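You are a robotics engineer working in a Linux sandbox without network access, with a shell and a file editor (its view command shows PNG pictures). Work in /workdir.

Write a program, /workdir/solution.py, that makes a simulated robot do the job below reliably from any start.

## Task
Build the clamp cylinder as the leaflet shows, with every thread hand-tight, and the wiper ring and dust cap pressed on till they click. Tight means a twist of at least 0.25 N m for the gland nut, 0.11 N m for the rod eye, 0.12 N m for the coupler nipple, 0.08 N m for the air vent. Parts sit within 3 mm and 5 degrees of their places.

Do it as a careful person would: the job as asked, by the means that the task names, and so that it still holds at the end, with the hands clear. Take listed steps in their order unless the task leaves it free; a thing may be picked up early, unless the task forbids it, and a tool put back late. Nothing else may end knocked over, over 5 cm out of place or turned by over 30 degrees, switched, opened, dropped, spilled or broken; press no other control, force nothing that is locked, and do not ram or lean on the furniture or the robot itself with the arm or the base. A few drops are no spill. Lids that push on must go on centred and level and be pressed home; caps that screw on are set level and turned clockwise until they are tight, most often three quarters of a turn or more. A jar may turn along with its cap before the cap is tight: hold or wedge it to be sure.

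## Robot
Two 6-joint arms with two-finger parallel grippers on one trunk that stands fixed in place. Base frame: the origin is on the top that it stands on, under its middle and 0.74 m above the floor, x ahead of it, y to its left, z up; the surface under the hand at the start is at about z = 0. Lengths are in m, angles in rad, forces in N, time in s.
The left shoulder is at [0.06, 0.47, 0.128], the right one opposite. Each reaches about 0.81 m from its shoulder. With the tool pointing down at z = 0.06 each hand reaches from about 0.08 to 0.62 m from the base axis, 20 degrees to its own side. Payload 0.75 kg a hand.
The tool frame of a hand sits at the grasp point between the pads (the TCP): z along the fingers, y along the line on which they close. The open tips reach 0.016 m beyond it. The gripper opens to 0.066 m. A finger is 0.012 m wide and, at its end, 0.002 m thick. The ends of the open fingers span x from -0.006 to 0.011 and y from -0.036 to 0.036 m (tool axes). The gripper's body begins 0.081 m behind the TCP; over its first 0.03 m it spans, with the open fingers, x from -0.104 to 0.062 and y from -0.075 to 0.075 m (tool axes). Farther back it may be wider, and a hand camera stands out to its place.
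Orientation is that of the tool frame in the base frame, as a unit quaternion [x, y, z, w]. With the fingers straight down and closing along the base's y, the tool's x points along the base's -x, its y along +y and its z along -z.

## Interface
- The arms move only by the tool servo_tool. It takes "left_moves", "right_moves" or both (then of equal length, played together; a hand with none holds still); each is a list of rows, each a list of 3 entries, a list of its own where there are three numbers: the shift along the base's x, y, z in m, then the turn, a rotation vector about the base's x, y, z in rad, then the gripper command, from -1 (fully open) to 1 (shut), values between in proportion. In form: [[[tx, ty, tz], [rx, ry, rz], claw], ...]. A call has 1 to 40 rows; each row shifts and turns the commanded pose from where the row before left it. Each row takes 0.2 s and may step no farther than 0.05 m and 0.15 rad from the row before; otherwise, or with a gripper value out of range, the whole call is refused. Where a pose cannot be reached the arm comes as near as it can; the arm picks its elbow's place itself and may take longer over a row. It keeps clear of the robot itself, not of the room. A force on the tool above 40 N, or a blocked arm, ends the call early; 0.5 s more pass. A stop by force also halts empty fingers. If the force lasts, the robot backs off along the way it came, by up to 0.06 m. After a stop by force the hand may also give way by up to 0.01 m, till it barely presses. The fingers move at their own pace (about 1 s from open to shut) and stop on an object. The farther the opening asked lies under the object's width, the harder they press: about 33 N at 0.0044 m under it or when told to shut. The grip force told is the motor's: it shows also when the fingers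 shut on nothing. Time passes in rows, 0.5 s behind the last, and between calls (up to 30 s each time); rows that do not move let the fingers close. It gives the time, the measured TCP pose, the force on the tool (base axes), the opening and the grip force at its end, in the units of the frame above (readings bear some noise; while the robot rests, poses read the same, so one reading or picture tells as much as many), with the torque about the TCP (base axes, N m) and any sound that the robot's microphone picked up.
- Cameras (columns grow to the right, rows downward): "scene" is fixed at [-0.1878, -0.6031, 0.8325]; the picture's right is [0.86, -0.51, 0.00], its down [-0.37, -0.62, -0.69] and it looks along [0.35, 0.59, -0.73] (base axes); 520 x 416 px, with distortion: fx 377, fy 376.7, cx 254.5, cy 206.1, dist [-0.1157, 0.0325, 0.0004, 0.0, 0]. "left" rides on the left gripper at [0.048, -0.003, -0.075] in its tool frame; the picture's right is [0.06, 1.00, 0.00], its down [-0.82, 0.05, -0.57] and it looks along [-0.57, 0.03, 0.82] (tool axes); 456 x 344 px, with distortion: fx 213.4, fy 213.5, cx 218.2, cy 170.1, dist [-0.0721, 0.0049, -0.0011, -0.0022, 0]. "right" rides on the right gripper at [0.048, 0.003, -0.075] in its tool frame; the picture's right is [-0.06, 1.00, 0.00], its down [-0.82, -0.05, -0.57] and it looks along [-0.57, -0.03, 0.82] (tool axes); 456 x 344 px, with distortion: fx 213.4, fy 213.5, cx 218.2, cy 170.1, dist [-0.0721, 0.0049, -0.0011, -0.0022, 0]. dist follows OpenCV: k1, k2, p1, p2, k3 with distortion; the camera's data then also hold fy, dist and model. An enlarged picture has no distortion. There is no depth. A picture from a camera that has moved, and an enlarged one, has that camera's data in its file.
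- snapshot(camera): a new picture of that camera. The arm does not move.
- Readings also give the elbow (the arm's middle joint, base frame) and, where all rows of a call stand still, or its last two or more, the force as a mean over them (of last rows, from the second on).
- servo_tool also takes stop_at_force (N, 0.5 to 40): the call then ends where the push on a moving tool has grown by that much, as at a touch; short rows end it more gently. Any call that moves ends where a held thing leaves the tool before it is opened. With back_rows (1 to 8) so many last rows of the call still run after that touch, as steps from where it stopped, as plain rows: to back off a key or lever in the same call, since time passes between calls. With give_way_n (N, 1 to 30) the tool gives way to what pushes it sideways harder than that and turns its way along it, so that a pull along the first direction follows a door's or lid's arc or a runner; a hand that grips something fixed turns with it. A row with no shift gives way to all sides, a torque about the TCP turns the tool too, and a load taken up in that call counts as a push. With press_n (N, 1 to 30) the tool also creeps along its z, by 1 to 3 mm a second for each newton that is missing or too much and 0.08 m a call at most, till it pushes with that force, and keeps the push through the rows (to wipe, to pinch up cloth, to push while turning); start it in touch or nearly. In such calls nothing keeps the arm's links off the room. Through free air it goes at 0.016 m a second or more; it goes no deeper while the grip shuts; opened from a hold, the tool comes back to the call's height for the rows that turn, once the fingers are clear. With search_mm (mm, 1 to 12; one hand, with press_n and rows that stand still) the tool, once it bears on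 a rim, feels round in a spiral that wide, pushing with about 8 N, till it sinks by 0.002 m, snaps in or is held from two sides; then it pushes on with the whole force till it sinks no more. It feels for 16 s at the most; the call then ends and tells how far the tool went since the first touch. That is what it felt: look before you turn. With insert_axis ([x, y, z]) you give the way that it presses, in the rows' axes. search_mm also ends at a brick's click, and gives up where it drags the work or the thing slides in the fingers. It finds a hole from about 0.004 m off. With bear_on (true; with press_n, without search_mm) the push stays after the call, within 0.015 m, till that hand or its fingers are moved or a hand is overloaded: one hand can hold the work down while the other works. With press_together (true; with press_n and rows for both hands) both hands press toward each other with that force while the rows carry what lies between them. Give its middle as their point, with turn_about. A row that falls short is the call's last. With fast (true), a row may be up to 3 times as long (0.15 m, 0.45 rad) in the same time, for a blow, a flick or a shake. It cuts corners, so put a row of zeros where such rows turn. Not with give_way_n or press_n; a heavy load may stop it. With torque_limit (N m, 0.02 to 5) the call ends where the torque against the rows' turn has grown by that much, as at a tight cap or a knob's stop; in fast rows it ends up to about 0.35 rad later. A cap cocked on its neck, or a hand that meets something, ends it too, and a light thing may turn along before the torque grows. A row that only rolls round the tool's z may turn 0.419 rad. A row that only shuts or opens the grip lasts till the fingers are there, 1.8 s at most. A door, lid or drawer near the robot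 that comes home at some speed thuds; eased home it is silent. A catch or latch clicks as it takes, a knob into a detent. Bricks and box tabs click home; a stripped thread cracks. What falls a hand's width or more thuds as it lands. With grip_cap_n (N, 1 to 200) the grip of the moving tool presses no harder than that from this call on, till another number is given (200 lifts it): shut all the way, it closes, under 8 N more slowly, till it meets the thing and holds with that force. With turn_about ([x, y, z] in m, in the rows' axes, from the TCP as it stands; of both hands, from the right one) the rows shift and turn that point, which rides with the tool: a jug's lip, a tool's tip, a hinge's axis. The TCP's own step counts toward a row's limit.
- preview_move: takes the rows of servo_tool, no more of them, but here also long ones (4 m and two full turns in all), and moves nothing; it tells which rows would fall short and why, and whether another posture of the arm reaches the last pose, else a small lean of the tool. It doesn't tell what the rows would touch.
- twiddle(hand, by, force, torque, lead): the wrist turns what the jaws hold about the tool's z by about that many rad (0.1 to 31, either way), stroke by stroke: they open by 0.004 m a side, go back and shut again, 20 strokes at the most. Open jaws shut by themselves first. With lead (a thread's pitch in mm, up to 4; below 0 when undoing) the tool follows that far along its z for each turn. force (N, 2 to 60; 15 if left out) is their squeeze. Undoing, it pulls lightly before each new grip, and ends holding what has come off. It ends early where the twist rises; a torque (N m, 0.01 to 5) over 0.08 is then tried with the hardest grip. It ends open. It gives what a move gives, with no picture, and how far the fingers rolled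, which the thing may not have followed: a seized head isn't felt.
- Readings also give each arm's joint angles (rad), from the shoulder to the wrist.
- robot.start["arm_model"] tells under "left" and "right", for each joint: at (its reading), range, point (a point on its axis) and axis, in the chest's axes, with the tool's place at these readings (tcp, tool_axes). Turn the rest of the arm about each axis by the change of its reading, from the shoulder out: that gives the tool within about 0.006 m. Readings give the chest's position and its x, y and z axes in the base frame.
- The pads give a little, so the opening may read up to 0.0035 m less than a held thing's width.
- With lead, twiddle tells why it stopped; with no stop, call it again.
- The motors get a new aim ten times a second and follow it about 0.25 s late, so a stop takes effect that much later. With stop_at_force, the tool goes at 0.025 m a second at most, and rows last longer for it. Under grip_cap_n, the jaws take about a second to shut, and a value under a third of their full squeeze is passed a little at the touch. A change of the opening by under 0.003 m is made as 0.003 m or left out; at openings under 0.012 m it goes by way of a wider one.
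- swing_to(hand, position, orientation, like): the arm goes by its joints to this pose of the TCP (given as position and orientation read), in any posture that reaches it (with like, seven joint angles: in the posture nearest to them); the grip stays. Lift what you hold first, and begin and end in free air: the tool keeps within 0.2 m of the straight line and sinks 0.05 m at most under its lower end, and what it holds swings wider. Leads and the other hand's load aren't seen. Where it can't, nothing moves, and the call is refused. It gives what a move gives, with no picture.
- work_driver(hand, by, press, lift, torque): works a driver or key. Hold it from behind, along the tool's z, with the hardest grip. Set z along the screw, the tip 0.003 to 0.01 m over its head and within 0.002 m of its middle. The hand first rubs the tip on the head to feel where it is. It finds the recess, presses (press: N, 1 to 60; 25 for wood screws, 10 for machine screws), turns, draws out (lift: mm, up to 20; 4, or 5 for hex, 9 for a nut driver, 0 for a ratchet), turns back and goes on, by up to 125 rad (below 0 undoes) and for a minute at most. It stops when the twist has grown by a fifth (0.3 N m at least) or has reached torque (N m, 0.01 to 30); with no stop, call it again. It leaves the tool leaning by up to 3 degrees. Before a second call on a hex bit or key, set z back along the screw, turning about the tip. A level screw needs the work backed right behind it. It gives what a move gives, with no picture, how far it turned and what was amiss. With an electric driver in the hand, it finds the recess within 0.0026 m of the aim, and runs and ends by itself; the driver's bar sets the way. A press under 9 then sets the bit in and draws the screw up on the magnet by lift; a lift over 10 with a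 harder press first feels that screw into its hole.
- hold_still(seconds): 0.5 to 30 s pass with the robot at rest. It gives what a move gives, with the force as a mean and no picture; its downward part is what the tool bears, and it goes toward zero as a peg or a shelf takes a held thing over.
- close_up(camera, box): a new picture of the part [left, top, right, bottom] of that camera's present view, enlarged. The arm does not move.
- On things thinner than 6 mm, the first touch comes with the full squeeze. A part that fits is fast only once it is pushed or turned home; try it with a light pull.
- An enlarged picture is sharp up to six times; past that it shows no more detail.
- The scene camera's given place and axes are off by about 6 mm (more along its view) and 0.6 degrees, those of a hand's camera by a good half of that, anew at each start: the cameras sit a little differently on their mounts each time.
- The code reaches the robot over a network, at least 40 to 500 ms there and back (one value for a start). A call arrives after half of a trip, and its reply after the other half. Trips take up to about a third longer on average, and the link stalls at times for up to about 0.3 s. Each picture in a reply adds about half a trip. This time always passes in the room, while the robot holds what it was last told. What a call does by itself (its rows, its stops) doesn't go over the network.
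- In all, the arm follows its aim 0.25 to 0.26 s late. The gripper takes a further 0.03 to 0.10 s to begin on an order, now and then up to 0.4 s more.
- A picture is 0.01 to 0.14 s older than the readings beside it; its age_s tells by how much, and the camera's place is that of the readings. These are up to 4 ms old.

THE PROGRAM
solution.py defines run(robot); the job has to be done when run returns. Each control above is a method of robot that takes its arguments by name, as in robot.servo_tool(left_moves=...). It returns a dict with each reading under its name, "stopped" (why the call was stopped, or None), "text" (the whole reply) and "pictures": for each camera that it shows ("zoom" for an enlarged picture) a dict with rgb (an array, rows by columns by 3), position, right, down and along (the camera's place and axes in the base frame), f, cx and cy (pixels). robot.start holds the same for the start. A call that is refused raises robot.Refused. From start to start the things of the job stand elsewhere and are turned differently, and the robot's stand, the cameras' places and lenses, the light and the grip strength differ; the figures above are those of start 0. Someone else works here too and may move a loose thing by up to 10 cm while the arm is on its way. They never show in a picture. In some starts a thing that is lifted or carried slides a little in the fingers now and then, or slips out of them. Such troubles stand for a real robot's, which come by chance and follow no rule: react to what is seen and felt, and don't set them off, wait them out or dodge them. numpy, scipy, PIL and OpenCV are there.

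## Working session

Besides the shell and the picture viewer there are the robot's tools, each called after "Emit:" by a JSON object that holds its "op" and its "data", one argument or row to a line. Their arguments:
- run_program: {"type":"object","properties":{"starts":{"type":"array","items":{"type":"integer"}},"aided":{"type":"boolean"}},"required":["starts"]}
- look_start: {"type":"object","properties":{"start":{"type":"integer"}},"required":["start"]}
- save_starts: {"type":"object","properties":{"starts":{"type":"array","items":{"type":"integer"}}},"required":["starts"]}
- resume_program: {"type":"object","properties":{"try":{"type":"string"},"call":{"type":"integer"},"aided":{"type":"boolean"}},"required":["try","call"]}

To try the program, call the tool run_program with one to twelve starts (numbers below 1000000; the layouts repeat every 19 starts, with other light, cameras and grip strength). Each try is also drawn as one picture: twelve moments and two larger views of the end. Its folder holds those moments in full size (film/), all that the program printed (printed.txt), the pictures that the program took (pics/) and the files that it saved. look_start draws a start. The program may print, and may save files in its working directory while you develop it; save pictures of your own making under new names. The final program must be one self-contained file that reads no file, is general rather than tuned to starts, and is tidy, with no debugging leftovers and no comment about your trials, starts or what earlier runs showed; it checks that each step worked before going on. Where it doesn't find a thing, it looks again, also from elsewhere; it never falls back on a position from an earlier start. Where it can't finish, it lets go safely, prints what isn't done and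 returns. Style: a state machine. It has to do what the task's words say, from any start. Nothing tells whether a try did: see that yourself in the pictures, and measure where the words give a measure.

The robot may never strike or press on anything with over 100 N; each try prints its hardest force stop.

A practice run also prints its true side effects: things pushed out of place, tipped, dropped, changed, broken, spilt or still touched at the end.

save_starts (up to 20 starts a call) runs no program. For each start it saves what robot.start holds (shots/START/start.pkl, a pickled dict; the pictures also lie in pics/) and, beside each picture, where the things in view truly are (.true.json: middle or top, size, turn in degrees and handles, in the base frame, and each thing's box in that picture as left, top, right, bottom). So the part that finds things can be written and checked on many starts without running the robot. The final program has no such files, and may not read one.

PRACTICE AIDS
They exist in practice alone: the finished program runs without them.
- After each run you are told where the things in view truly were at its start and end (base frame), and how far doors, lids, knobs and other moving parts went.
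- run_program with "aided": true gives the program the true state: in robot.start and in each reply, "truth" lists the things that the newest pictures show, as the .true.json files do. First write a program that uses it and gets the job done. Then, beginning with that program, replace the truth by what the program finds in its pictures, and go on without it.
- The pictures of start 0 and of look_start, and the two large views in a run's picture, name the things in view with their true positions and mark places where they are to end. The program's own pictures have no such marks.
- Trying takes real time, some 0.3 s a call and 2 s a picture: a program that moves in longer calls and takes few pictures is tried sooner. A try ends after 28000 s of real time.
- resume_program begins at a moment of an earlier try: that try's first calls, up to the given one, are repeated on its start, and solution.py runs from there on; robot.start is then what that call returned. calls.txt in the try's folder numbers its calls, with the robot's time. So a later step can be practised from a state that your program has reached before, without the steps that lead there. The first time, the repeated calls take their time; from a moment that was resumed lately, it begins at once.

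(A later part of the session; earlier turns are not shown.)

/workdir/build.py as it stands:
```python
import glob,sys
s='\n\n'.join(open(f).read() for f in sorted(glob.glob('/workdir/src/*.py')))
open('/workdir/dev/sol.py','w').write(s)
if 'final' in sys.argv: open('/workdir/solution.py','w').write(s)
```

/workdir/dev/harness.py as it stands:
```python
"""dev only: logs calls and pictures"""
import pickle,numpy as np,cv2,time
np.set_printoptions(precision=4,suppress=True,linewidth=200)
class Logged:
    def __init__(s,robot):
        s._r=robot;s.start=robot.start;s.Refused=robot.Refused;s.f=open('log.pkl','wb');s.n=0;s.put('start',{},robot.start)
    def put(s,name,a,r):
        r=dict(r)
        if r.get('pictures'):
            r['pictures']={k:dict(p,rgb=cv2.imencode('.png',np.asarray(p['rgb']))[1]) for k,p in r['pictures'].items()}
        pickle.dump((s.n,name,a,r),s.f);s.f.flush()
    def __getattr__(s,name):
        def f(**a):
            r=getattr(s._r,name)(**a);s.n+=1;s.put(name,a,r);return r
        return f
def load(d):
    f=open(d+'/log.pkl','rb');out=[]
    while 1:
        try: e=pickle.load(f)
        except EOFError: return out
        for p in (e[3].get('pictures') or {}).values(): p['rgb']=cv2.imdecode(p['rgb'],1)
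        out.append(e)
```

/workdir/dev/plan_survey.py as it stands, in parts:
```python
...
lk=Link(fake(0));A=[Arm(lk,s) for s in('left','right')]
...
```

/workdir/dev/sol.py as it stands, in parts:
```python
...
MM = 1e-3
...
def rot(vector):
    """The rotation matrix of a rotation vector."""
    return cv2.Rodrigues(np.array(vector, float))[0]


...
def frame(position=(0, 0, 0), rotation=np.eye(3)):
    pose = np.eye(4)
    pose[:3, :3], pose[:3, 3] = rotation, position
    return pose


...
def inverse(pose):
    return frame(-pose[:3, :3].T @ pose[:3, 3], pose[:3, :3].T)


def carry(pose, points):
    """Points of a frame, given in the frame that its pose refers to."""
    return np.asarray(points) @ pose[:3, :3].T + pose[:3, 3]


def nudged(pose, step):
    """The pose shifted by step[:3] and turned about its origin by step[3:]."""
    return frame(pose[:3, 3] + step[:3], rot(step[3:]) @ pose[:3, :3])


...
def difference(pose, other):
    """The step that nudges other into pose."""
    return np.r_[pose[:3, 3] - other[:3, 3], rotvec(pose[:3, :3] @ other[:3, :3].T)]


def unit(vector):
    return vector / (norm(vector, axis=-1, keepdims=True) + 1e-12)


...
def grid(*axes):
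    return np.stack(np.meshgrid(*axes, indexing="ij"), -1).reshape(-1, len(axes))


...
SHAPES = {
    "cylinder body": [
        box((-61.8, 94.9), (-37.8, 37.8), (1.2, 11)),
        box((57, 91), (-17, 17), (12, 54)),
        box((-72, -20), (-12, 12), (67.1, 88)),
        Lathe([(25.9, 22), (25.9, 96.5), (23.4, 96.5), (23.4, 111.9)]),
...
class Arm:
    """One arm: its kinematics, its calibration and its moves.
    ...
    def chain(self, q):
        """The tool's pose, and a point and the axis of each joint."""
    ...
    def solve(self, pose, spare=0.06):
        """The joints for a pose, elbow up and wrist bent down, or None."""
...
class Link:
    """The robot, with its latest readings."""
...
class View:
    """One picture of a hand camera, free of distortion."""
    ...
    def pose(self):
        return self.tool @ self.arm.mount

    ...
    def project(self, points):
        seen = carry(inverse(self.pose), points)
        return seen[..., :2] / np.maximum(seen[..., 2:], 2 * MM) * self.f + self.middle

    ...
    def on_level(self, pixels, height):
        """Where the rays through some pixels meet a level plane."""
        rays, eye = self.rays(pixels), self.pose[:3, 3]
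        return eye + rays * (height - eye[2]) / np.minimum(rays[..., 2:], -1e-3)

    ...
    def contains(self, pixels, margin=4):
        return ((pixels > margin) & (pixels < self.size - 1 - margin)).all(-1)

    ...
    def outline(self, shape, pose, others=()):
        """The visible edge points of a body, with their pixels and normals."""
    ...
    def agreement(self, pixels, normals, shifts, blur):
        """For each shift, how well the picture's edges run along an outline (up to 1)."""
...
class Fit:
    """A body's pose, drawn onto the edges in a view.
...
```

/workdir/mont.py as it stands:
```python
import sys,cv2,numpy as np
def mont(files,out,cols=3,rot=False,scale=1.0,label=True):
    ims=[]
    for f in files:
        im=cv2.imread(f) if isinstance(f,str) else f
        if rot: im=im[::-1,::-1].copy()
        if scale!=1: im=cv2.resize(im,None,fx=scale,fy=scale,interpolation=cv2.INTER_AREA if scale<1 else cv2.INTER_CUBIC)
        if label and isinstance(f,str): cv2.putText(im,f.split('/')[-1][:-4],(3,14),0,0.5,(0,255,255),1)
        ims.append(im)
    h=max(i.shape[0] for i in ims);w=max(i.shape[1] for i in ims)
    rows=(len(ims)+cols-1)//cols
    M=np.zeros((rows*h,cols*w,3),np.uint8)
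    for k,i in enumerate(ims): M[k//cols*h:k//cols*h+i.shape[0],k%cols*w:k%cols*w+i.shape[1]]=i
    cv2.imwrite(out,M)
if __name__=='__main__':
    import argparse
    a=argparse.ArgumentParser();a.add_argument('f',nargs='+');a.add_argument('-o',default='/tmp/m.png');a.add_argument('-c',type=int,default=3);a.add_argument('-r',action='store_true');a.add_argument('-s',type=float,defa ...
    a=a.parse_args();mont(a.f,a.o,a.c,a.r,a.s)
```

View /tmp/a.png

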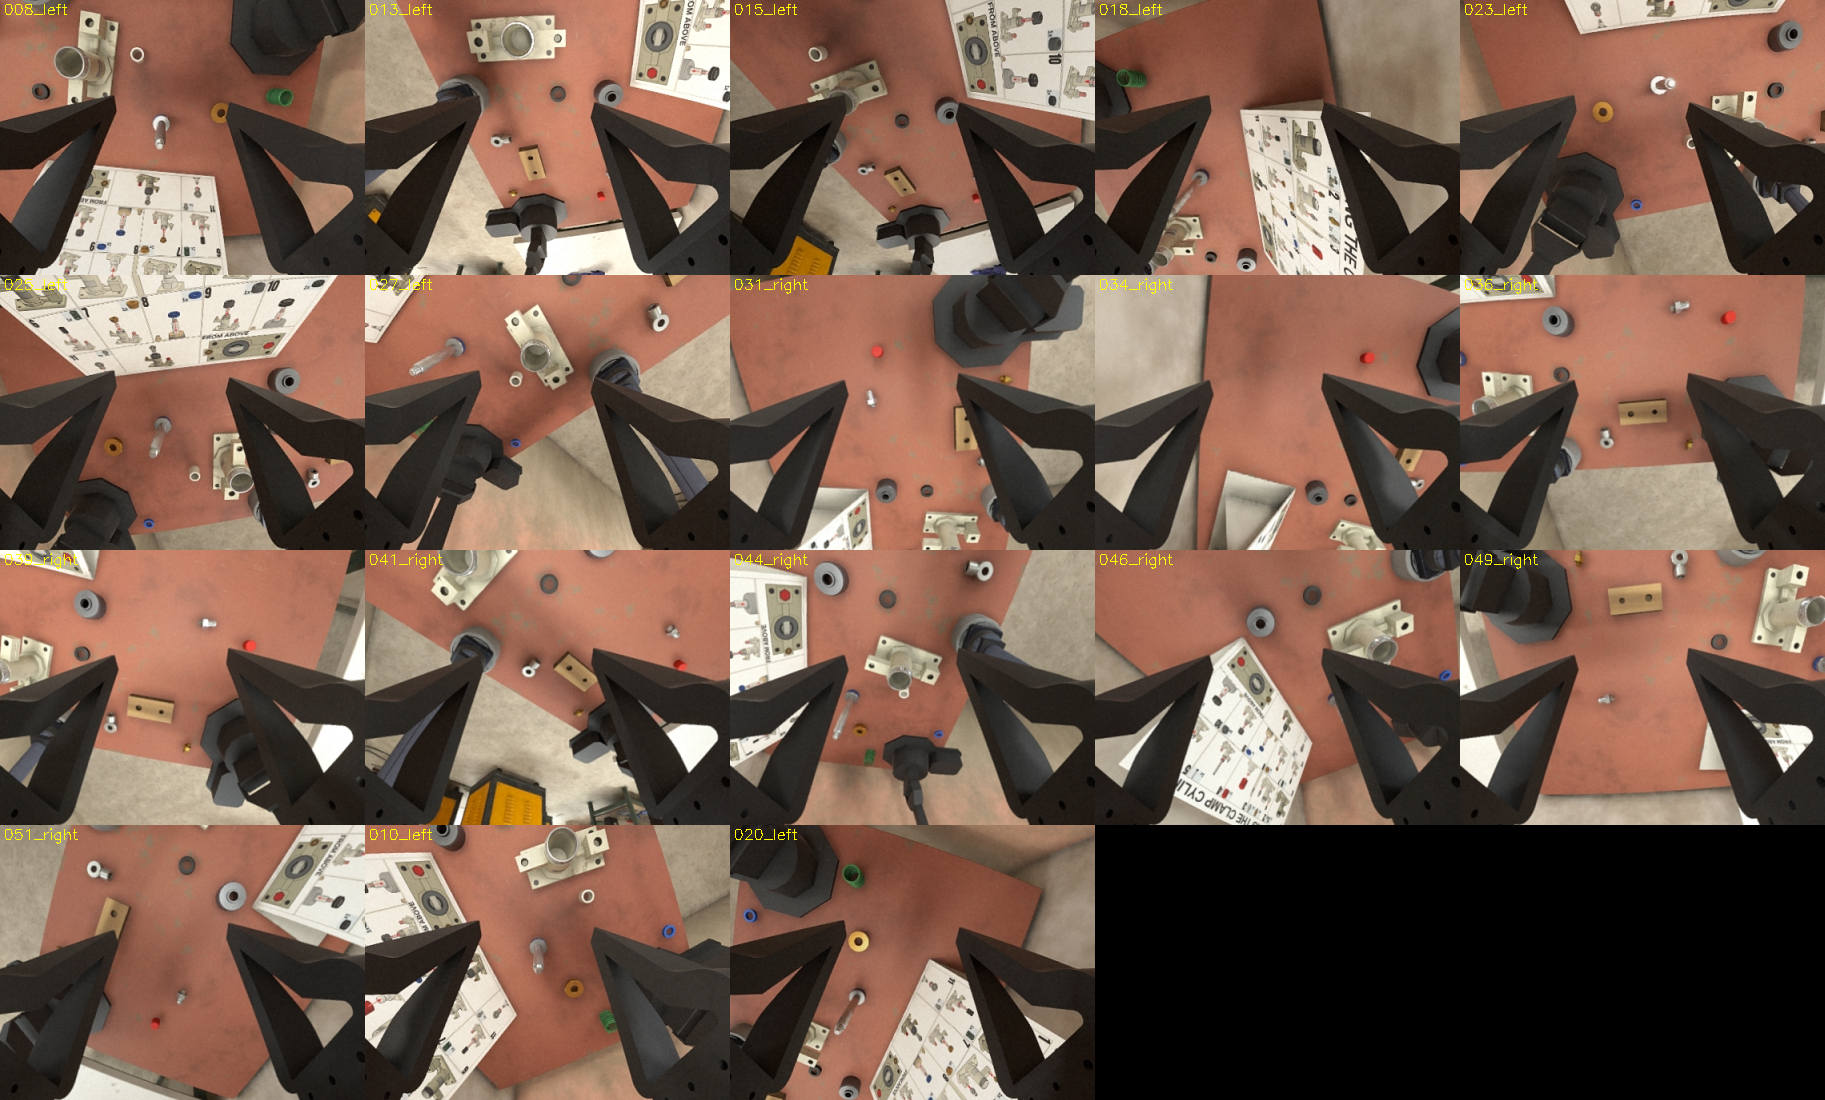

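Emit:
{"op": "run_program", "data": {
  "starts": [1,5,8,11,12,13,17],
  "aided": true
}}

```text
start 1: the program ran to its end; ended at 96 s after 42 calls; force stops 0; side effects: none; picture: runs/012_start1/film.png
truly, at the start (base frame, m): cylinder body middle [0.425, -0.159, 0.056], turned 62.0 degrees; piston rod middle [0.196, 0.27, 0.08], turned 32.0 degrees; stop tube middle [0.181, -0.031, 0.015], turned -26.0 degrees; return spring middle [0.02, 0.154, 0.027], turned 31.0 degrees; guide bush middle [0.278, 0.397, 0.011], turned 74.0 degrees; rod seal middle [0.078, 0.144, 0.004], turned -89.0 degrees; coupler nipple middle [0.251, 0.066, 0.011], turned 114.0 degrees; air vent middle [0.139, -0.128, 0.009], turned 122.0 degrees; dust cap middle [0.177, -0.309, 0.011], turned -146.0 degrees; gland nut middle [0.239, -0.109, 0.02], turned 86.0 degrees; wiper ring middle [0.205, -0.437, 0.006], turned -74.0 degrees; rod eye middle [0.02, -0.19, 0.011], turned 79.0 degrees; leaflet middle [0.471, 0.235, 0.133], turned -89.0 degrees; fitting holder middle [0.1, -0.225, 0.01], turned -90.0 degrees
truly, at the end (base frame, m): cylinder body middle [0.425, -0.159, 0.056], turned 62.0 degrees; piston rod middle [0.196, 0.27, 0.08], turned 32.0 degrees; stop tube middle [0.181, -0.031, 0.015], turned -26.0 degrees; return spring middle [0.02, 0.154, 0.027], turned 31.0 degrees; guide bush middle [0.278, 0.397, 0.011], turned 74.0 degrees; rod seal middle [0.078, 0.144, 0.004], turned -89.0 degrees; coupler nipple middle [0.251, 0.066, 0.011], turned 114.0 degrees; air vent middle [0.139, -0.128, 0.009], turned 122.0 degrees; dust cap middle [0.177, -0.309, 0.011], turned -146.0 degrees; gland nut middle [0.239, -0.109, 0.02], turned 86.0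 degrees; wiper ring middle [0.205, -0.437, 0.006], turned -74.0 degrees; rod eye middle [0.02, -0.19, 0.011], turned 79.0 degrees; leaflet middle [0.471, 0.235, 0.133], turned -89.0 degrees; fitting holder middle [0.1, -0.225, 0.01], turned -90.0 degrees

start 5: the program ran to its end; ended at 84 s after 43 calls; force stops 0; side effects: none; picture: runs/012_start5/film.png
truly, at the start (base frame, m): cylinder body middle [0.011, 0.162, 0.056], turned 91.0 degrees; piston rod middle [0.141, -0.067, 0.08], turned 33.0 degrees; stop tube middle [0.246, 0.298, 0.015], turned 112.0 degrees; return spring middle [0.114, 0.132, 0.027], turned -107.0 degrees; guide bush middle [0.259, 0.187, 0.011], turned 72.0 degrees; rod seal middle [0.191, 0.067, 0.004], turned 56.0 degrees; coupler nipple middle [0.267, -0.365, 0.011], turned 154.0 degrees; air vent middle [0.207, -0.365, 0.009], turned -77.0 degrees; dust cap middle [0.206, -0.08, 0.011], turned -141.0 degrees; gland nut middle [0.304, -0.148, 0.02], turned 95.0 degrees; wiper ring middle [0.015, -0.226, 0.006], turned 162.0 degrees; rod eye middle [0.221, -0.225, 0.011], turned 90.0 degrees; leaflet middle [0.479, 0.089, 0.133], turned -97.0 degrees; fitting holder middle [0.1, -0.225, 0.01], turned -90.0 degrees
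truly, at the end (base frame, m): cylinder body middle [0.011, 0.162, 0.056], turned 91.0 degrees; piston rod middle [0.141, -0.067, 0.08], turned 33.0 degrees; stop tube middle [0.246, 0.298, 0.015], turned 112.0 degrees; return spring middle [0.114, 0.132, 0.027], turned -107.0 degrees; guide bush middle [0.259, 0.187, 0.011], turned 72.0 degrees; rod seal middle [0.191, 0.067, 0.004], turned 56.0 degrees; coupler nipple middle [0.267, -0.365, 0.011], turned 154.0 degrees; air vent middle [0.207, -0.365, 0.009], turned -77.0 degrees; dust cap middle [0.206, -0.08, 0.011], turned -141.0 degrees; gland nut middle [0.304, -0.148, 0.02], turned 95.0 degrees; wiper ring middle [0.015, -0.226, 0.006], turned 162.0 degrees; rod eye middle [0.221, -0.225, 0.011], turned 90.0 degrees; fitting holder middle [0.1, -0.225, 0.01], turned -90.0 degrees

start 8: the program ran to its end; ended at 82 s after 42 calls; force stops 0; side effects: none; picture: runs/012_start8/film.png
truly, at the start (base frame, m): cylinder body middle [0.072, 0.209, 0.056], turned -118.0 degrees; piston rod middle [0.185, 0.173, 0.08], turned 6.0 degrees; stop tube middle [0.363, 0.08, 0.015], turned 110.0 degrees; return spring middle [0.289, 0.327, 0.027], turned 108.0 degrees; guide bush middle [0.201, 0.289, 0.011], turned -7.0 degrees; rod seal middle [0.252, 0.126, 0.004], turned 21.0 degrees; coupler nipple middle [0.292, -0.177, 0.011], turned 103.0 degrees; air vent middle [0.239, -0.22, 0.009], turned -103.0 degrees; dust cap middle [0.159, 0.05, 0.011], turned -138.0 degrees; gland nut middle [0.165, -0.05, 0.02], turned -95.0 degrees; wiper ring middle [0.362, -0.179, 0.006], turned -91.0 degrees; rod eye middle [0.035, -0.144, 0.011], turned 164.0 degrees; leaflet middle [0.463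, 0.33, 0.133], turned -91.0 degrees
truly, at the end (base frame, m): cylinder body middle [0.072, 0.209, 0.056], turned -118.0 degrees; piston rod middle [0.185, 0.173, 0.08], turned 6.0 degrees; stop tube middle [0.363, 0.08, 0.015], turned 110.0 degrees; return spring middle [0.289, 0.327, 0.027], turned 108.0 degrees; guide bush middle [0.201, 0.289, 0.011], turned -7.0 degrees; rod seal middle [0.252, 0.126, 0.004], turned 21.0 degrees; coupler nipple middle [0.292, -0.177, 0.011], turned 103.0 degrees; air vent middle [0.239, -0.22, 0.009], turned -103.0 degrees; dust cap middle [0.159, 0.05, 0.011], turned -138.0 degrees; gland nut middle [0.165, -0.05, 0.02], turned -95.0 degrees; wiper ring middle [0.362, -0.179, 0.006], turned -91.0 degrees; rod eye middle [0.035, -0.144, 0.011], turned 164.0 degrees; leaflet middle [0.463, 0.33, 0.133], turned -91.0 degrees

start 11: the program ran to its end; ended at 73 s after 42 calls; force stops 0; side effects: none; picture: runs/012_start11/film.png
truly, at the start (base frame, m): cylinder body middle [0.085, -0.115, 0.056], turned 11.0 degrees; piston rod middle [0.201, 0.15, 0.08], turned 157.0 degrees; stop tube middle [-0.034, 0.263, 0.015], turned -55.0 degrees; return spring middle [0.28, 0.207, 0.027], turned -59.0 degrees; guide bush middle [-0.007, 0.153, 0.011], turned 108.0 degrees; rod seal middle [0.113, 0.236, 0.004], turned 63.0 degrees; coupler nipple middle [0.251, -0.124, 0.011], turned -59.0 degrees; air vent middle [0.014, -0.344, 0.009], turned 100.0 degrees; dust cap middle [0.083, -0.346, 0.011], turned 6.0 degrees; gland nut middle [0.142, -0.218, 0.02], turned 11.0 degrees; wiper ring middle [0.101, 0.06, 0.006], turned -119.0 degrees; rod eye middle [0.322, -0.173, 0.011], turned 91.0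 degrees; leaflet middle [0.449, 0.12, 0.133], turned -86.0 degrees; fitting holder middle [-0.005, -0.279, 0.01], turned -108.0 degrees
truly, at the end (base frame, m): cylinder body middle [0.085, -0.115, 0.056], turned 11.0 degrees; piston rod middle [0.201, 0.15, 0.08], turned 157.0 degrees; stop tube middle [-0.034, 0.263, 0.015], turned -55.0 degrees; return spring middle [0.28, 0.207, 0.027], turned -59.0 degrees; guide bush middle [-0.007, 0.153, 0.011], turned 108.0 degrees; rod seal middle [0.113, 0.236, 0.004], turned 63.0 degrees; coupler nipple middle [0.251, -0.124, 0.011], turned -59.0 degrees; air vent middle [0.014, -0.344, 0.009], turned 100.0 degrees; dust cap middle [0.083, -0.346, 0.011], turned 6.0 degrees; gland nut middle [0.142, -0.218, 0.02], turned 11.0 degrees; wiper ring middle [0.101, 0.06, 0.006], turned -119.0 degrees; rod eye middle [0.322, -0.173, 0.011], turned 91.0 degrees; leaflet middle [0.449, 0.12, 0.133], turned -86.0 degrees

start 12: the program ran to its end; ended at 92 s after 43 calls; force stops 0; side effects: none; picture: runs/012_start12/film.png
truly, at the start (base frame, m): cylinder body middle [0.128, -0.014, 0.056], turned -97.0 degrees; piston rod middle [0.282, -0.133, 0.08], turned 56.0 degrees; stop tube middle [0.318, 0.03, 0.015], turned -104.0 degrees; return spring middle [0.145, 0.223, 0.027], turned -163.0 degrees; guide bush middle [0.056, 0.257, 0.011], turned 128.0 degrees; rod seal middle [0.247, 0.088, 0.004], turned -54.0 degrees; coupler nipple middle [0.038, -0.087, 0.011], turned 79.0 degrees; air vent middle [0.143, -0.192, 0.009], turned 30.0 degrees; dust cap middle [-0.046, -0.316, 0.011], turned -22.0 degrees; gland nut middle [0.232, 0.011, 0.02], turned -53.0 degrees; wiper ring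 middle [0.282, -0.233, 0.006], turned -9.0 degrees; rod eye middle [-0.045, -0.238, 0.011], turned 103.0 degrees; leaflet middle [0.461, 0.135, 0.133], turned -90.0 degrees; fitting holder middle [0.05, -0.275, 0.01], turned -90.0 degrees
truly, at the end (base frame, m): cylinder body middle [0.128, -0.014, 0.056], turned -97.0 degrees; piston rod middle [0.282, -0.133, 0.08], turned 56.0 degrees; stop tube middle [0.318, 0.03, 0.015], turned -104.0 degrees; return spring middle [0.145, 0.223, 0.027], turned -163.0 degrees; guide bush middle [0.056, 0.257, 0.011], turned 128.0 degrees; rod seal middle [0.247, 0.088, 0.004], turned -54.0 degrees; coupler nipple middle [0.038, -0.087, 0.011], turned 79.0 degrees; air vent middle [0.143, -0.192, 0.009], turned 30.0 degrees; dust cap middle [-0.046, -0.316, 0.011], turned -22.0 degrees; gland nut middle [0.232, 0.011, 0.02], turned -53.0 degrees; wiper ring middle [0.282, -0.233, 0.006], turned -9.0 degrees; rod eye middle [-0.045, -0.238, 0.011], turned 103.0 degrees; leaflet middle [0.461, 0.135, 0.133], turned -90.0 degrees; fitting holder middle [0.05, -0.275, 0.01], turned -90.0 degrees

start 13: the program ran to its end; ended at 84 s after 42 calls; force stops 0; side effects: none; picture: runs/012_start13/film.png
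truly, at the start (base frame, m): cylinder body middle [0.213, -0.006, 0.056], turned 180.0 degrees; piston rod middle [0.277, 0.096, 0.08], turned 48.0 degrees; stop tube middle [0.199, 0.459, 0.015], turned 110.0 degrees; guide bush middle [0.001, 0.095, 0.011], turned -156.0 degrees; rod seal middle [0.199, 0.193, 0.004], turned -24.0 degrees; coupler nipple middle [0.077, 0.158, 0.011], turned 133.0 degrees; air vent middle [0.254, -0.271, 0.009], turned -154.0 degrees; dust cap middle [0.302, -0.263, 0.011], turned -76.0 degrees; gland nut middle [0.162, -0.136, 0.02], turned 151.0 degrees; wiper ring middle [0.19, -0.23, 0.006], turned 4.0 degrees; rod eye middle [0.128, -0.233, 0.011], turned 98.0 degrees; leaflet middle [0.438, 0.256, 0.133], turned -96.0 degrees; fitting holder middle [0.05, -0.175, 0.01], turned -90.0 degrees
truly, at the end (base frame, m): cylinder body middle [0.213, -0.006, 0.056], turned 180.0 degrees; piston rod middle [0.277, 0.096, 0.08], turned 48.0 degrees; stop tube middle [0.199, 0.459, 0.015], turned 110.0 degrees; return spring middle [0.072, 0.093, 0.027], turned -47.0 degrees; guide bush middle [0.001, 0.095, 0.011], turned -156.0 degrees; rod seal middle [0.199, 0.193, 0.004], turned -24.0 degrees; coupler nipple middle [0.077, 0.158, 0.011], turned 133.0 degrees; air vent middle [0.254, -0.271, 0.009], turned -154.0 degrees; dust cap middle [0.302, -0.263, 0.011], turned -76.0 degrees; gland nut middle [0.162, -0.136, 0.02], turned 151.0 degrees; wiper ring middle [0.19, -0.23, 0.006], turned 4.0 degrees; rod eye middle [0.128, -0.233, 0.011], turned 98.0 degrees; leaflet middle [0.438, 0.256, 0.133], turned -96.0 degrees

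start 17: the program ran to its end; ended at 82 s after 42 calls; force stops 0; side effects: none; picture: runs/012_start17/film.png
truly, at the start (base frame, m): cylinder body middle [0.31, -0.066, 0.056], turned 100.0 degrees; piston rod middle [0.124, 0.03, 0.08], turned 48.0 degrees; stop tube middle [0.265, 0.103, 0.015], turned 126.0 degrees; return spring middle [-0.002, 0.279, 0.027], turned 39.0 degrees; guide bush middle [0.237, 0.358, 0.011], turned -159.0 degrees; rod seal middle [0.321, 0.335, 0.004], turned -10.0 degrees; coupler nipple middle [0.193, 0.061, 0.011], turned -53.0 degrees; air vent middle [0.223, -0.058, 0.009], turned 91.0 degrees; gland nut middle [0.182, -0.288, 0.02], turned 175.0 degrees; wiper ring middle [0.432, -0.269, 0.006], turned -3.0 degrees; rod eye middle [0.134, -0.099, 0.011], turned 143.0 degrees; leaflet middle [0.487, 0.192, 0.133], turned -91.0 degrees; fitting holder middle [0.1, -0.225, 0.01], turned -90.0 degrees
truly, at the end (base frame, m): cylinder body middle [0.31, -0.066, 0.056], turned 100.0 degrees; piston rod middle [0.124, 0.03, 0.08], turned 48.0 degrees; stop tube middle [0.265, 0.103, 0.015], turned 126.0 degrees; return spring middle [-0.002, 0.279, 0.027], turned 39.0 degrees; guide bush middle [0.237, 0.358, 0.011], turned -159.0 degrees; rod seal middle [0.321, 0.335, 0.004], turned -10.0 degrees; coupler nipple middle [0.193, 0.061, 0.011], turned -53.0 degrees; air vent middle [0.223, -0.058, 0.009], turned 91.0 degrees; dust cap middle [0.16, -0.387, 0.011], turned 19.0 degrees; gland nut middle [0.182, -0.288, 0.02], turned 175.0 degrees; wiper ring middle [0.432, -0.269, 0.006], turned -3.0 degrees; rod eye middle [0.134, -0.099, 0.011], turned 143.0 degrees; leaflet middle [0.487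, 0.192, 0.133], turned -91.0 degrees; fitting holder middle [0.1, -0.225, 0.01], turned -90.0 degrees
```

```bash
cd /workdir && F=""; for s in 1 5 8 11 12 13 17; do L=($(ls runs/012_start$s/pics/*left.png)); R=($(ls runs/012_start$s/pics/*right.png)); F="$F ${L[1]} ${R[3]} ${R[8]}"; done; python3 mont.py $F -c 6 -s 0.72 -o /tmp/a.png; python3 - <<'EOF'
import sys; sys.path.insert(0,'/workdir/dev')
from harness import *
L=load('/workdir/runs/012_start8')
print(set(t['name'] for e in L for t in e[3].get('truth',[])))
print([t for e in L for t in e[3].get('truth',[]) if 'eye' in t['name']][:1])
EOF
```

```text
{'cylinder body', 'stop tube', 'fitting holder', 'dust cap', 'rod eye', 'rod seal', 'coupler nipple', 'leaflet', 'return spring', 'gland nut', 'wiper ring', 'air vent', 'guide bush', 'piston rod'}
[{'name': 'rod eye', 'centre': [0.035, -0.144, 0.011], 'size': [0.034, 0.024, 0.052], 'yaw': 164.0, 'tilt': 97, 'foot_top_z': [-0.004, 0.026]}]
```

View /tmp/a.png

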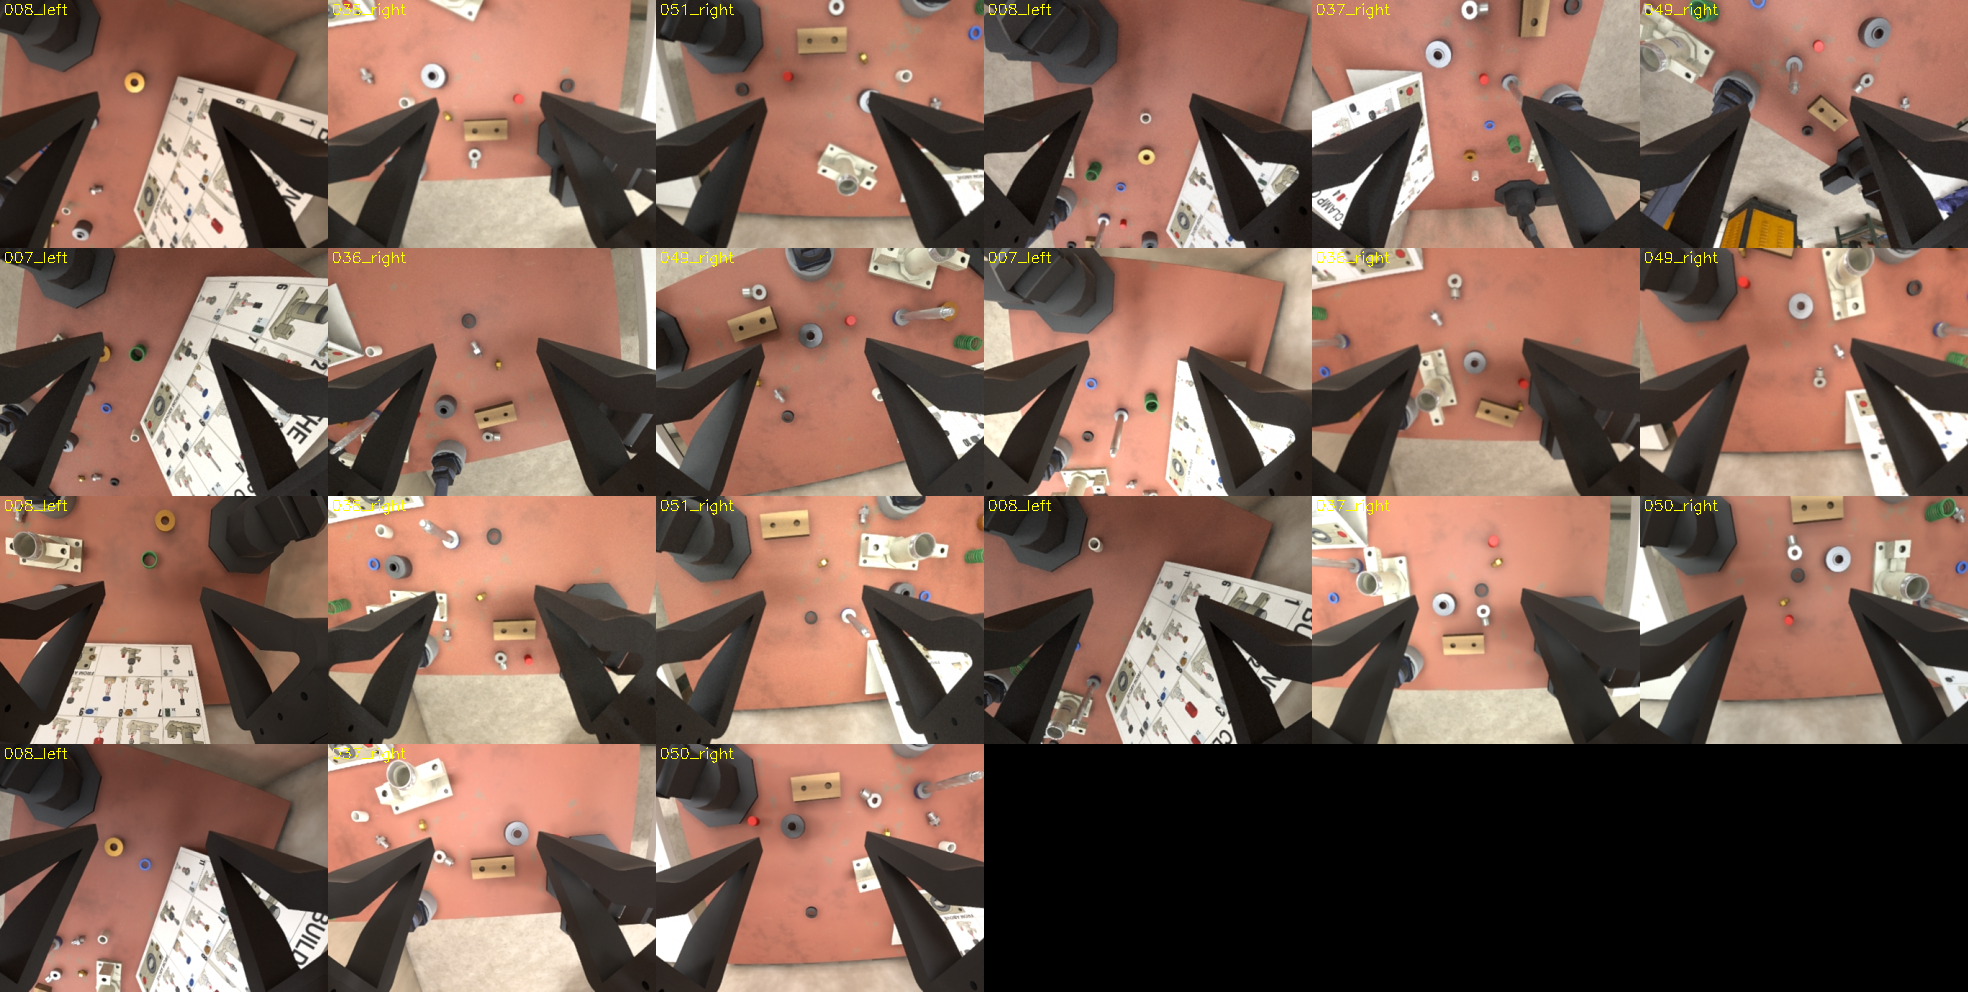

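```bash
cd /workdir && cat > src/55_calib.py <<'EOF'
# ---------------------------------------------------------------- calibration

class Spot:
    """Where a thing stands or lies on the table, for as long as it stays there."""

    def __init__(self, pose):
        self.pose = pose


class Sighting:
    """A fit of a thing at a spot, boiled down to a weighted measure of its pose."""

    def __init__(self, fit, spot):
        view = fit.view
        self.arm, self.q, self.camera = view.arm, view.q, view.pose
        self.spot, self.pose = spot, fit.pose
        ray = fit.pose[:3, 3] - self.camera[:3, 3]
        sway = np.vstack([np.cross(np.eye(3), ray).T, np.eye(3)]) * 0.002
        doubt = sway @ sway.T + np.diag([0.3 * MM] * 3 + [0.01] * 3) ** 2
        doubt[:3, :3] += np.outer(ray, ray) * (0.004 + 0.02 / np.sqrt(fit.count)) ** 2
        soften = np.linalg.inv(np.eye(6) + fit.hessian @ doubt)
        values, vectors = np.linalg.eigh(soften @ fit.hessian)
        keep = values > 4
        self.root = vectors.T[keep] * np.sqrt(values[keep, None])
        self.bias = vectors.T[keep] @ soften @ fit.gradient / np.sqrt(values[keep])

    def linearised(self):
        """Its weighted miss, and how that changes with joints, mount and spot."""
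        tool, points, axes = self.arm.chain(self.q + self.arm.offsets)
        camera, place = tool @ self.arm.mount, self.spot.pose[:3, 3]
        points = np.vstack([points, np.tile(camera[:3, 3], (3, 1))])
        axes = np.vstack([axes, tool[:3, :3].T])
        turning = -np.c_[np.cross(axes, place - points), axes].T
        shifting = -np.vstack([tool[:3, :3], np.zeros((3, 3))])
        change = np.c_[turning[:, :6], shifting, turning[:, 6:], np.eye(6)[:, [0, 1, 5]]]
        then = self.camera @ inverse(camera)
        miss = self.root @ difference(then @ self.spot.pose, self.pose) + self.bias
        return miss, self.root @ np.kron(np.eye(2), then[:3, :3]) @ change


def calibrate(arms, sightings, rounds=3):
    """Adjusts joint offsets, camera mounts and spots to all the sightings."""
    spots = list(dict.fromkeys(sighting.spot for sighting in sightings))
    prior = np.repeat([0.03, 3 * MM, 0.005], [6, 3, 3]) ** -2.0
    first = 12 * len(arms)
    for _ in range(rounds if sightings else 0):
        state = np.concatenate([np.r_[arm.offsets, difference(arm.mount, arm.given_mount)]
                                for arm in arms] + [np.zeros(3 * len(spots))])
        hessian = np.diag(np.r_[np.tile(prior, len(arms)), np.tile([1, 1, 10], len(spots))])
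        gradient = hessian @ state
        rows = [sighting.linearised() for sighting in sightings]
        usual = max(8, 3 * np.median([miss @ miss for miss, _ in rows]))
        for sighting, (miss, change) in zip(sightings, rows):
            which = np.r_[12 * arms.index(sighting.arm) + np.arange(12),
                          first + 3 * spots.index(sighting.spot) + np.arange(3)]
            weight = 1 / (1 + miss @ miss / usual)
            hessian[np.ix_(which, which)] += weight * change.T @ change
            gradient[which] += weight * change.T @ miss
        step = np.linalg.solve(hessian, -gradient)
        for arm, part in zip(arms, step[:first].reshape(-1, 12)):
            arm.offsets, arm.mount = arm.offsets + part[:6], nudged(arm.mount, part[6:])
        for spot, (x, y, yaw) in zip(spots, step[first:].reshape(-1, 3)):
            spot.pose = nudged(spot.pose, np.array([x, y, 0, 0, 0, yaw]))
EOF
python3 build.py; cd dev; cat > lab.py <<'EOF'
from sol import *;from fake import *;from harness import *
import glob,sys
def true_pose(n,t):
    c=np.array(t['centre']);Rz=rot(Z*np.radians(t['yaw']))
    if t.get('tilt',0)>45:
        R=Rz@rot(X*np.radians(t['tilt']));return frame(c*[1,1,0]+Z*{'air vent':.0085}.get(n,.011)-R[:,2]*t['size'][2]/2,R)
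    return frame(c*[1,1,0]+(Rz@[-.0115,0,0] if n=='cylinder body' else 0),Rz)
def views(d):
    L=load(d);lk=Link(types.SimpleNamespace(start=L[0][3]));A={s:Arm(lk,s) for s in('left','right')};V=[];T={}
    for n,name,a,r in L:
        lk.last.update(r)
        for t in r.get('truth',[]): T.setdefault(t['name'],t)
        if name in('snapshot','close_up') and a['camera']!='scene':
            v=View(r['pictures'][a['camera'] if name=='snapshot' else 'zoom'],A[a['camera']]);v.n=n;v.zoom=name=='close_up';V.append(v)
    return list(A.values()),V,{n:true_pose(n,t) for n,t in T.items()}
def draw(v,bodies,sc=2,im=None,col=(0,255,0),others=()):
    if im is None: im=cv2.resize(v.rgb[:,:,::-1].copy(),None,fx=sc,fy=sc,interpolation=cv2.INTER_CUBIC)
    for sh,P in bodies:
        for u in v.outline(sh,P,others)[1]: cv2.circle(im,tuple(np.round(((u+.5)*sc-.5)*16).astype(int)),14,col,-1,cv2.LINE_AA,4)
    return im
def tile(ims,c,f='/tmp/a.png'):
    ims=list(ims);ims+=[ims[0]*0]*(-len(ims)%c);cv2.imwrite(f,np.vstack([np.hstack(ims[i:i+c]) for i in range(0,len(ims),c)]))
def cal(d):
    A,V,T=views(d);spots={n:Spot(P.copy()) for n,P in T.items()}
    for it in range(3):
        S=[]
        for v in V:
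            out={n:v.outline(SHAPES[n],s.pose) for n,s in spots.items() if n!='leaflet'}
            out={n:o for n,o in out.items() if len(o[0])>12 and unit(v.pose[:3,3]-T[n][:3,3])[2]>.6}
            if not out: continue
            sh=np.zeros(2)
            if it==0:
                G=grid(*[np.arange(-30,31,1.5)]*2);best=(-9,)
                for ro in np.arange(-.09,.1,.03):
                    R=rot(Z*ro)[:2,:2];sc=sum(v.agreement((o[1]-v.middle)@R.T+v.middle,o[2],G,1.5) for o in out.values())
                    if sc.max()>best[0]: best=(sc.max(),R,G[sc.argmax()])
            for n,o in out.items():
                P=spots[n].pose
                if it==0:
                    u=v.project(P[:3,3]);P=frame(v.on_level((u-v.middle)@best[1].T+v.middle+best[2],P[2,3]),P[:3,:3])
                f=Fit(v,SHAPES[n],P,[.01,.01,.01,.05,.05,.1],[(SHAPES[m],s.pose) for m,s in spots.items() if m!=n and it],reach=(5 if it==0 else 3)*MM)
                if f.score>0.35: s=Sighting(f,spots[n]);s.n=n;s.score=f.score;S.append(s)
        calibrate(A,S,8)
    return A,V,T,spots,S
if __name__=='__main__':
    for d in sorted(glob.glob('../runs/01[12]_*')):
        t=time.time();A,V,T,spots,S=cal(d)
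        print(d,len(S),'chi2 med/90',np.percentile([(s.linearised()[0]**2).sum() for s in S],[50,90]).round(1),round(time.time()-t))
        print('  ',' '.join(f"{n.split()[-1][:4]}{np.round((spots[n].pose-T[n])[:2,3]*1e3,1)}" for n in T if n!='leaflet'))
        for a in A: print('  ',(a.offsets*1e3).round(),(difference(a.mount,a.given_mount)*1e3).round(1))
        pickle.dump(([(a.offsets,a.mount) for a in A],{n:s.pose for n,s in spots.items()}),open(d+'/cal.pkl','wb'))
EOF
python3 lab.py
```

```text
../runs/011_start0 98 chi2 med/90 [0.7 1.7] 13
   body[-1.2  1.8] rod[-1.1  2.5] tube[-1.1  1.1] spri[-2.7  2. ] bush[-1.4  2.1] nipp[0. 0.] vent[0. 0.] cap[0.3 1.6] nut[-0.3  1.4] ring[-0.5  1.1] eye[-2.1  1.2] hold[-0.3  1.3] seal[-1.8  1.1]
   [-14.   5.  -3.  48.  13.  32.] [-2.3  2.  -1.6 -0.3  0.8  0.6]
   [-2.  1. -1. 13. -5. 39.] [ 0.2  2.6 -1.4 -1.3  0.9  0.8]
../runs/012_start1 103 chi2 med/90 [0.9 2.7] 13
   body[-1.6 -3. ] rod[-3.5 -1. ] tube[-2.5 -1.3] spri[-2.5 -0.5] bush[-1.4 -1.4] seal[-2.  -0.8] nipp[0. 0.] vent[-2.5 -1.7] cap[-2.2 -1.8] nut[-1.7 -2.3] ring[-2.1 -1.4] eye[-0.9  0.3] hold[-1.9 -1.2]
   [ -6. -17.  19.   1. -14.   3.] [-2.4  1.7  7.5  3.9 -2.  -0.1]
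   [  3.   9.  -1. -18.  14. -24.] [ 0.1 -1.   1.9  3.5  0.9 -0.5]
../runs/012_start11 91 chi2 med/90 [1.  2.5] 13
   body[ 5.6 -1.4] rod[2.4 0.5] tube[ 0.5 -2. ] spri[1.1 2. ] bush[ 2.5 -2. ] seal[ 1.  -0.3] nipp[0. 0.] vent[12.   1.4] cap[ 7.2 -1.5] nut[ 6.6 -0.3] ring[ 4.3 -0.7] eye[ 6.8 -1.6] hold[ 7.2 -1.5]
   [ 14.  -3.   3.  -6.   7. -26.] [ 0.8  1.4 -0.7  4.1 -0.  -0.9]
   [ 18.  -4.  -4. -23. -39. -34.] [ 0.3 -0.3  2.9  1.9  6.1 -0.9]
../runs/012_start12 107 chi2 med/90 [0.8 2. ] 16
   body[2.6 2.1] rod[3.6 3.4] tube[1.9 3.7] spri[0.6 1.4] bush[0.9 0.2] seal[2.  2.3] nipp[0. 0.] vent[2.9 3.7] cap[4.6 1.9] nut[2.5 2.2] ring[3.2 2.4] eye[4.7 3. ] hold[4.2 1.8]
   [ 4. -3. -4. 11. 14. 25.] [-3.2  3.  -5.7  0.4  7.9  0.3]
   [ -9.  -7.  -1.  52. -20.  16.] [ 1.2  0.8 -3.   2.9 -0.4  0.3]
../runs/012_start13 103 chi2 med/90 [0.9 2.4] 16
   body[5.  0.5] rod[4.7 2.3] tube[0.9 1.2] bush[ 4.2 -1.1] seal[2.8 0.3] nipp[0. 0.] vent[6.2 0. ] cap[6.9 0.5] nut[ 6.3 -0.2] ring[ 7.1 -0.4] eye[6.6 1.3] hold[ 6.  -0.6] spri[ 4.2 -0. ]
   [ 5. -4.  2. 12. -1. 25.] [-0.4 -1.9  3.8  6.6  1.3  0.9]
   [ 17.  11.  -5. -27. -38.  29.] [1.3 1.3 3.1 2.4 2.2 0.7]
../runs/012_start17 103 chi2 med/90 [0.9 2.4] 15
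   body[-2.4  3.1] rod[-4.7  1.5] tube[-4.7  3.5] spri[-6.5 -0.5] bush[-8.3  2.9] seal[-7.2  4.1] nipp[0. 0.] vent[-3.   2.5] nut[0.2 2.3] ring[-0.1  5. ] eye[-2.8  2.9] hold[-0.9  0.9] cap[0.4 1.1]
   [-10.  -0.   2.  68.  47.  54.] [-7.8  3.2  4.   4.8 -3.8  1.1]
   [11.  2. -4.  6. -2. 42.] [-1.4  0.7  1.8 -1.  -4.6  1.1]
../runs/012_start5 118 chi2 med/90 [0.9 2.9] 14
   body[-1.4 -0.6] rod[-2.1 -1.6] tube[-1.3  0. ] spri[-0.8 -1. ] bush[-1.4 -0.8] seal[-1.2 -0.8] nipp[-2.5  0.3] vent[-0.7 -0.5] cap[-0.8 -1.9] nut[-1.3 -2.1] ring[-1.4 -1.6] eye[-1.9  0.3] hold[-1.1 -1.4]
   [  5. -10.   5. -21.   6. -12.] [-0.9 -0.7 -3.2 -1.   0.2 -0.2]
   [-1. -6. 14.  4. -5. 14.] [ 3.9 -1.3  1.5 -0.6  2.4  0.6]
../runs/012_start8 114 chi2 med/90 [1.  2.6] 13
   body[-5.  -1.2] rod[-5.1 -0.4] tube[-2.7  2.1] spri[-6.   1.5] bush[-6.3  0.2] seal[-4.   0.9] nipp[0.5 3.7] vent[1.1 2.4] cap[-2.8 -0.3] nut[-0.9  0.4] ring[0.4 2.8] eye[ 3.  -1.9] hold[ 0.5 -0.3]
   [ 43. -19.   9. -83.  34. -27.] [-5.6 -0.3  4.  -5.6  0.2 -0.7]
   [ 11.   5. -13.   5.  -1. -32.] [-1.1  0.1  2.  -0.   1.3 -0.9]
```

```bash
cd /workdir/dev && cat >> lab.py <<'EOF'
def calibrated(d):
    A,V,T=views(d);c,P=pickle.load(open(d+'/cal.pkl','rb'))
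    for a,(o,m) in zip(A,c): a.offsets,a.mount=o,m
    return A,V,T,P
def crop(v,im,sc,p,half,size=160):
    u=(v.project(p)+.5)*sc-.5;return cv2.resize(cv2.getRectSubPix(im,(int(2*half*sc),)*2,tuple(u)),(size,size))
EOF
cat > t2.py <<'EOF'
from lab import *
ims=[]
for n in ('coupler nipple','air vent','rod eye'):
  for d in sorted(glob.glob('../runs/01[12]_*')):
    A,V,T,P=calibrated(d);c=carry(P[n],Z*.02)
    v=max((v for v in V if len(v.outline(SHAPES[n],P[n])[0])>12 and v.contains(v.project(c),20)),key=lambda v:unit(v.pose[:3,3]-c)[2])
    ims.append(crop(v,draw(v,[(SHAPES[n],P[n])],5),5,c,22,200))
tile(ims,8)
EOF
python3 t2.py
```

```text
(no output)
```

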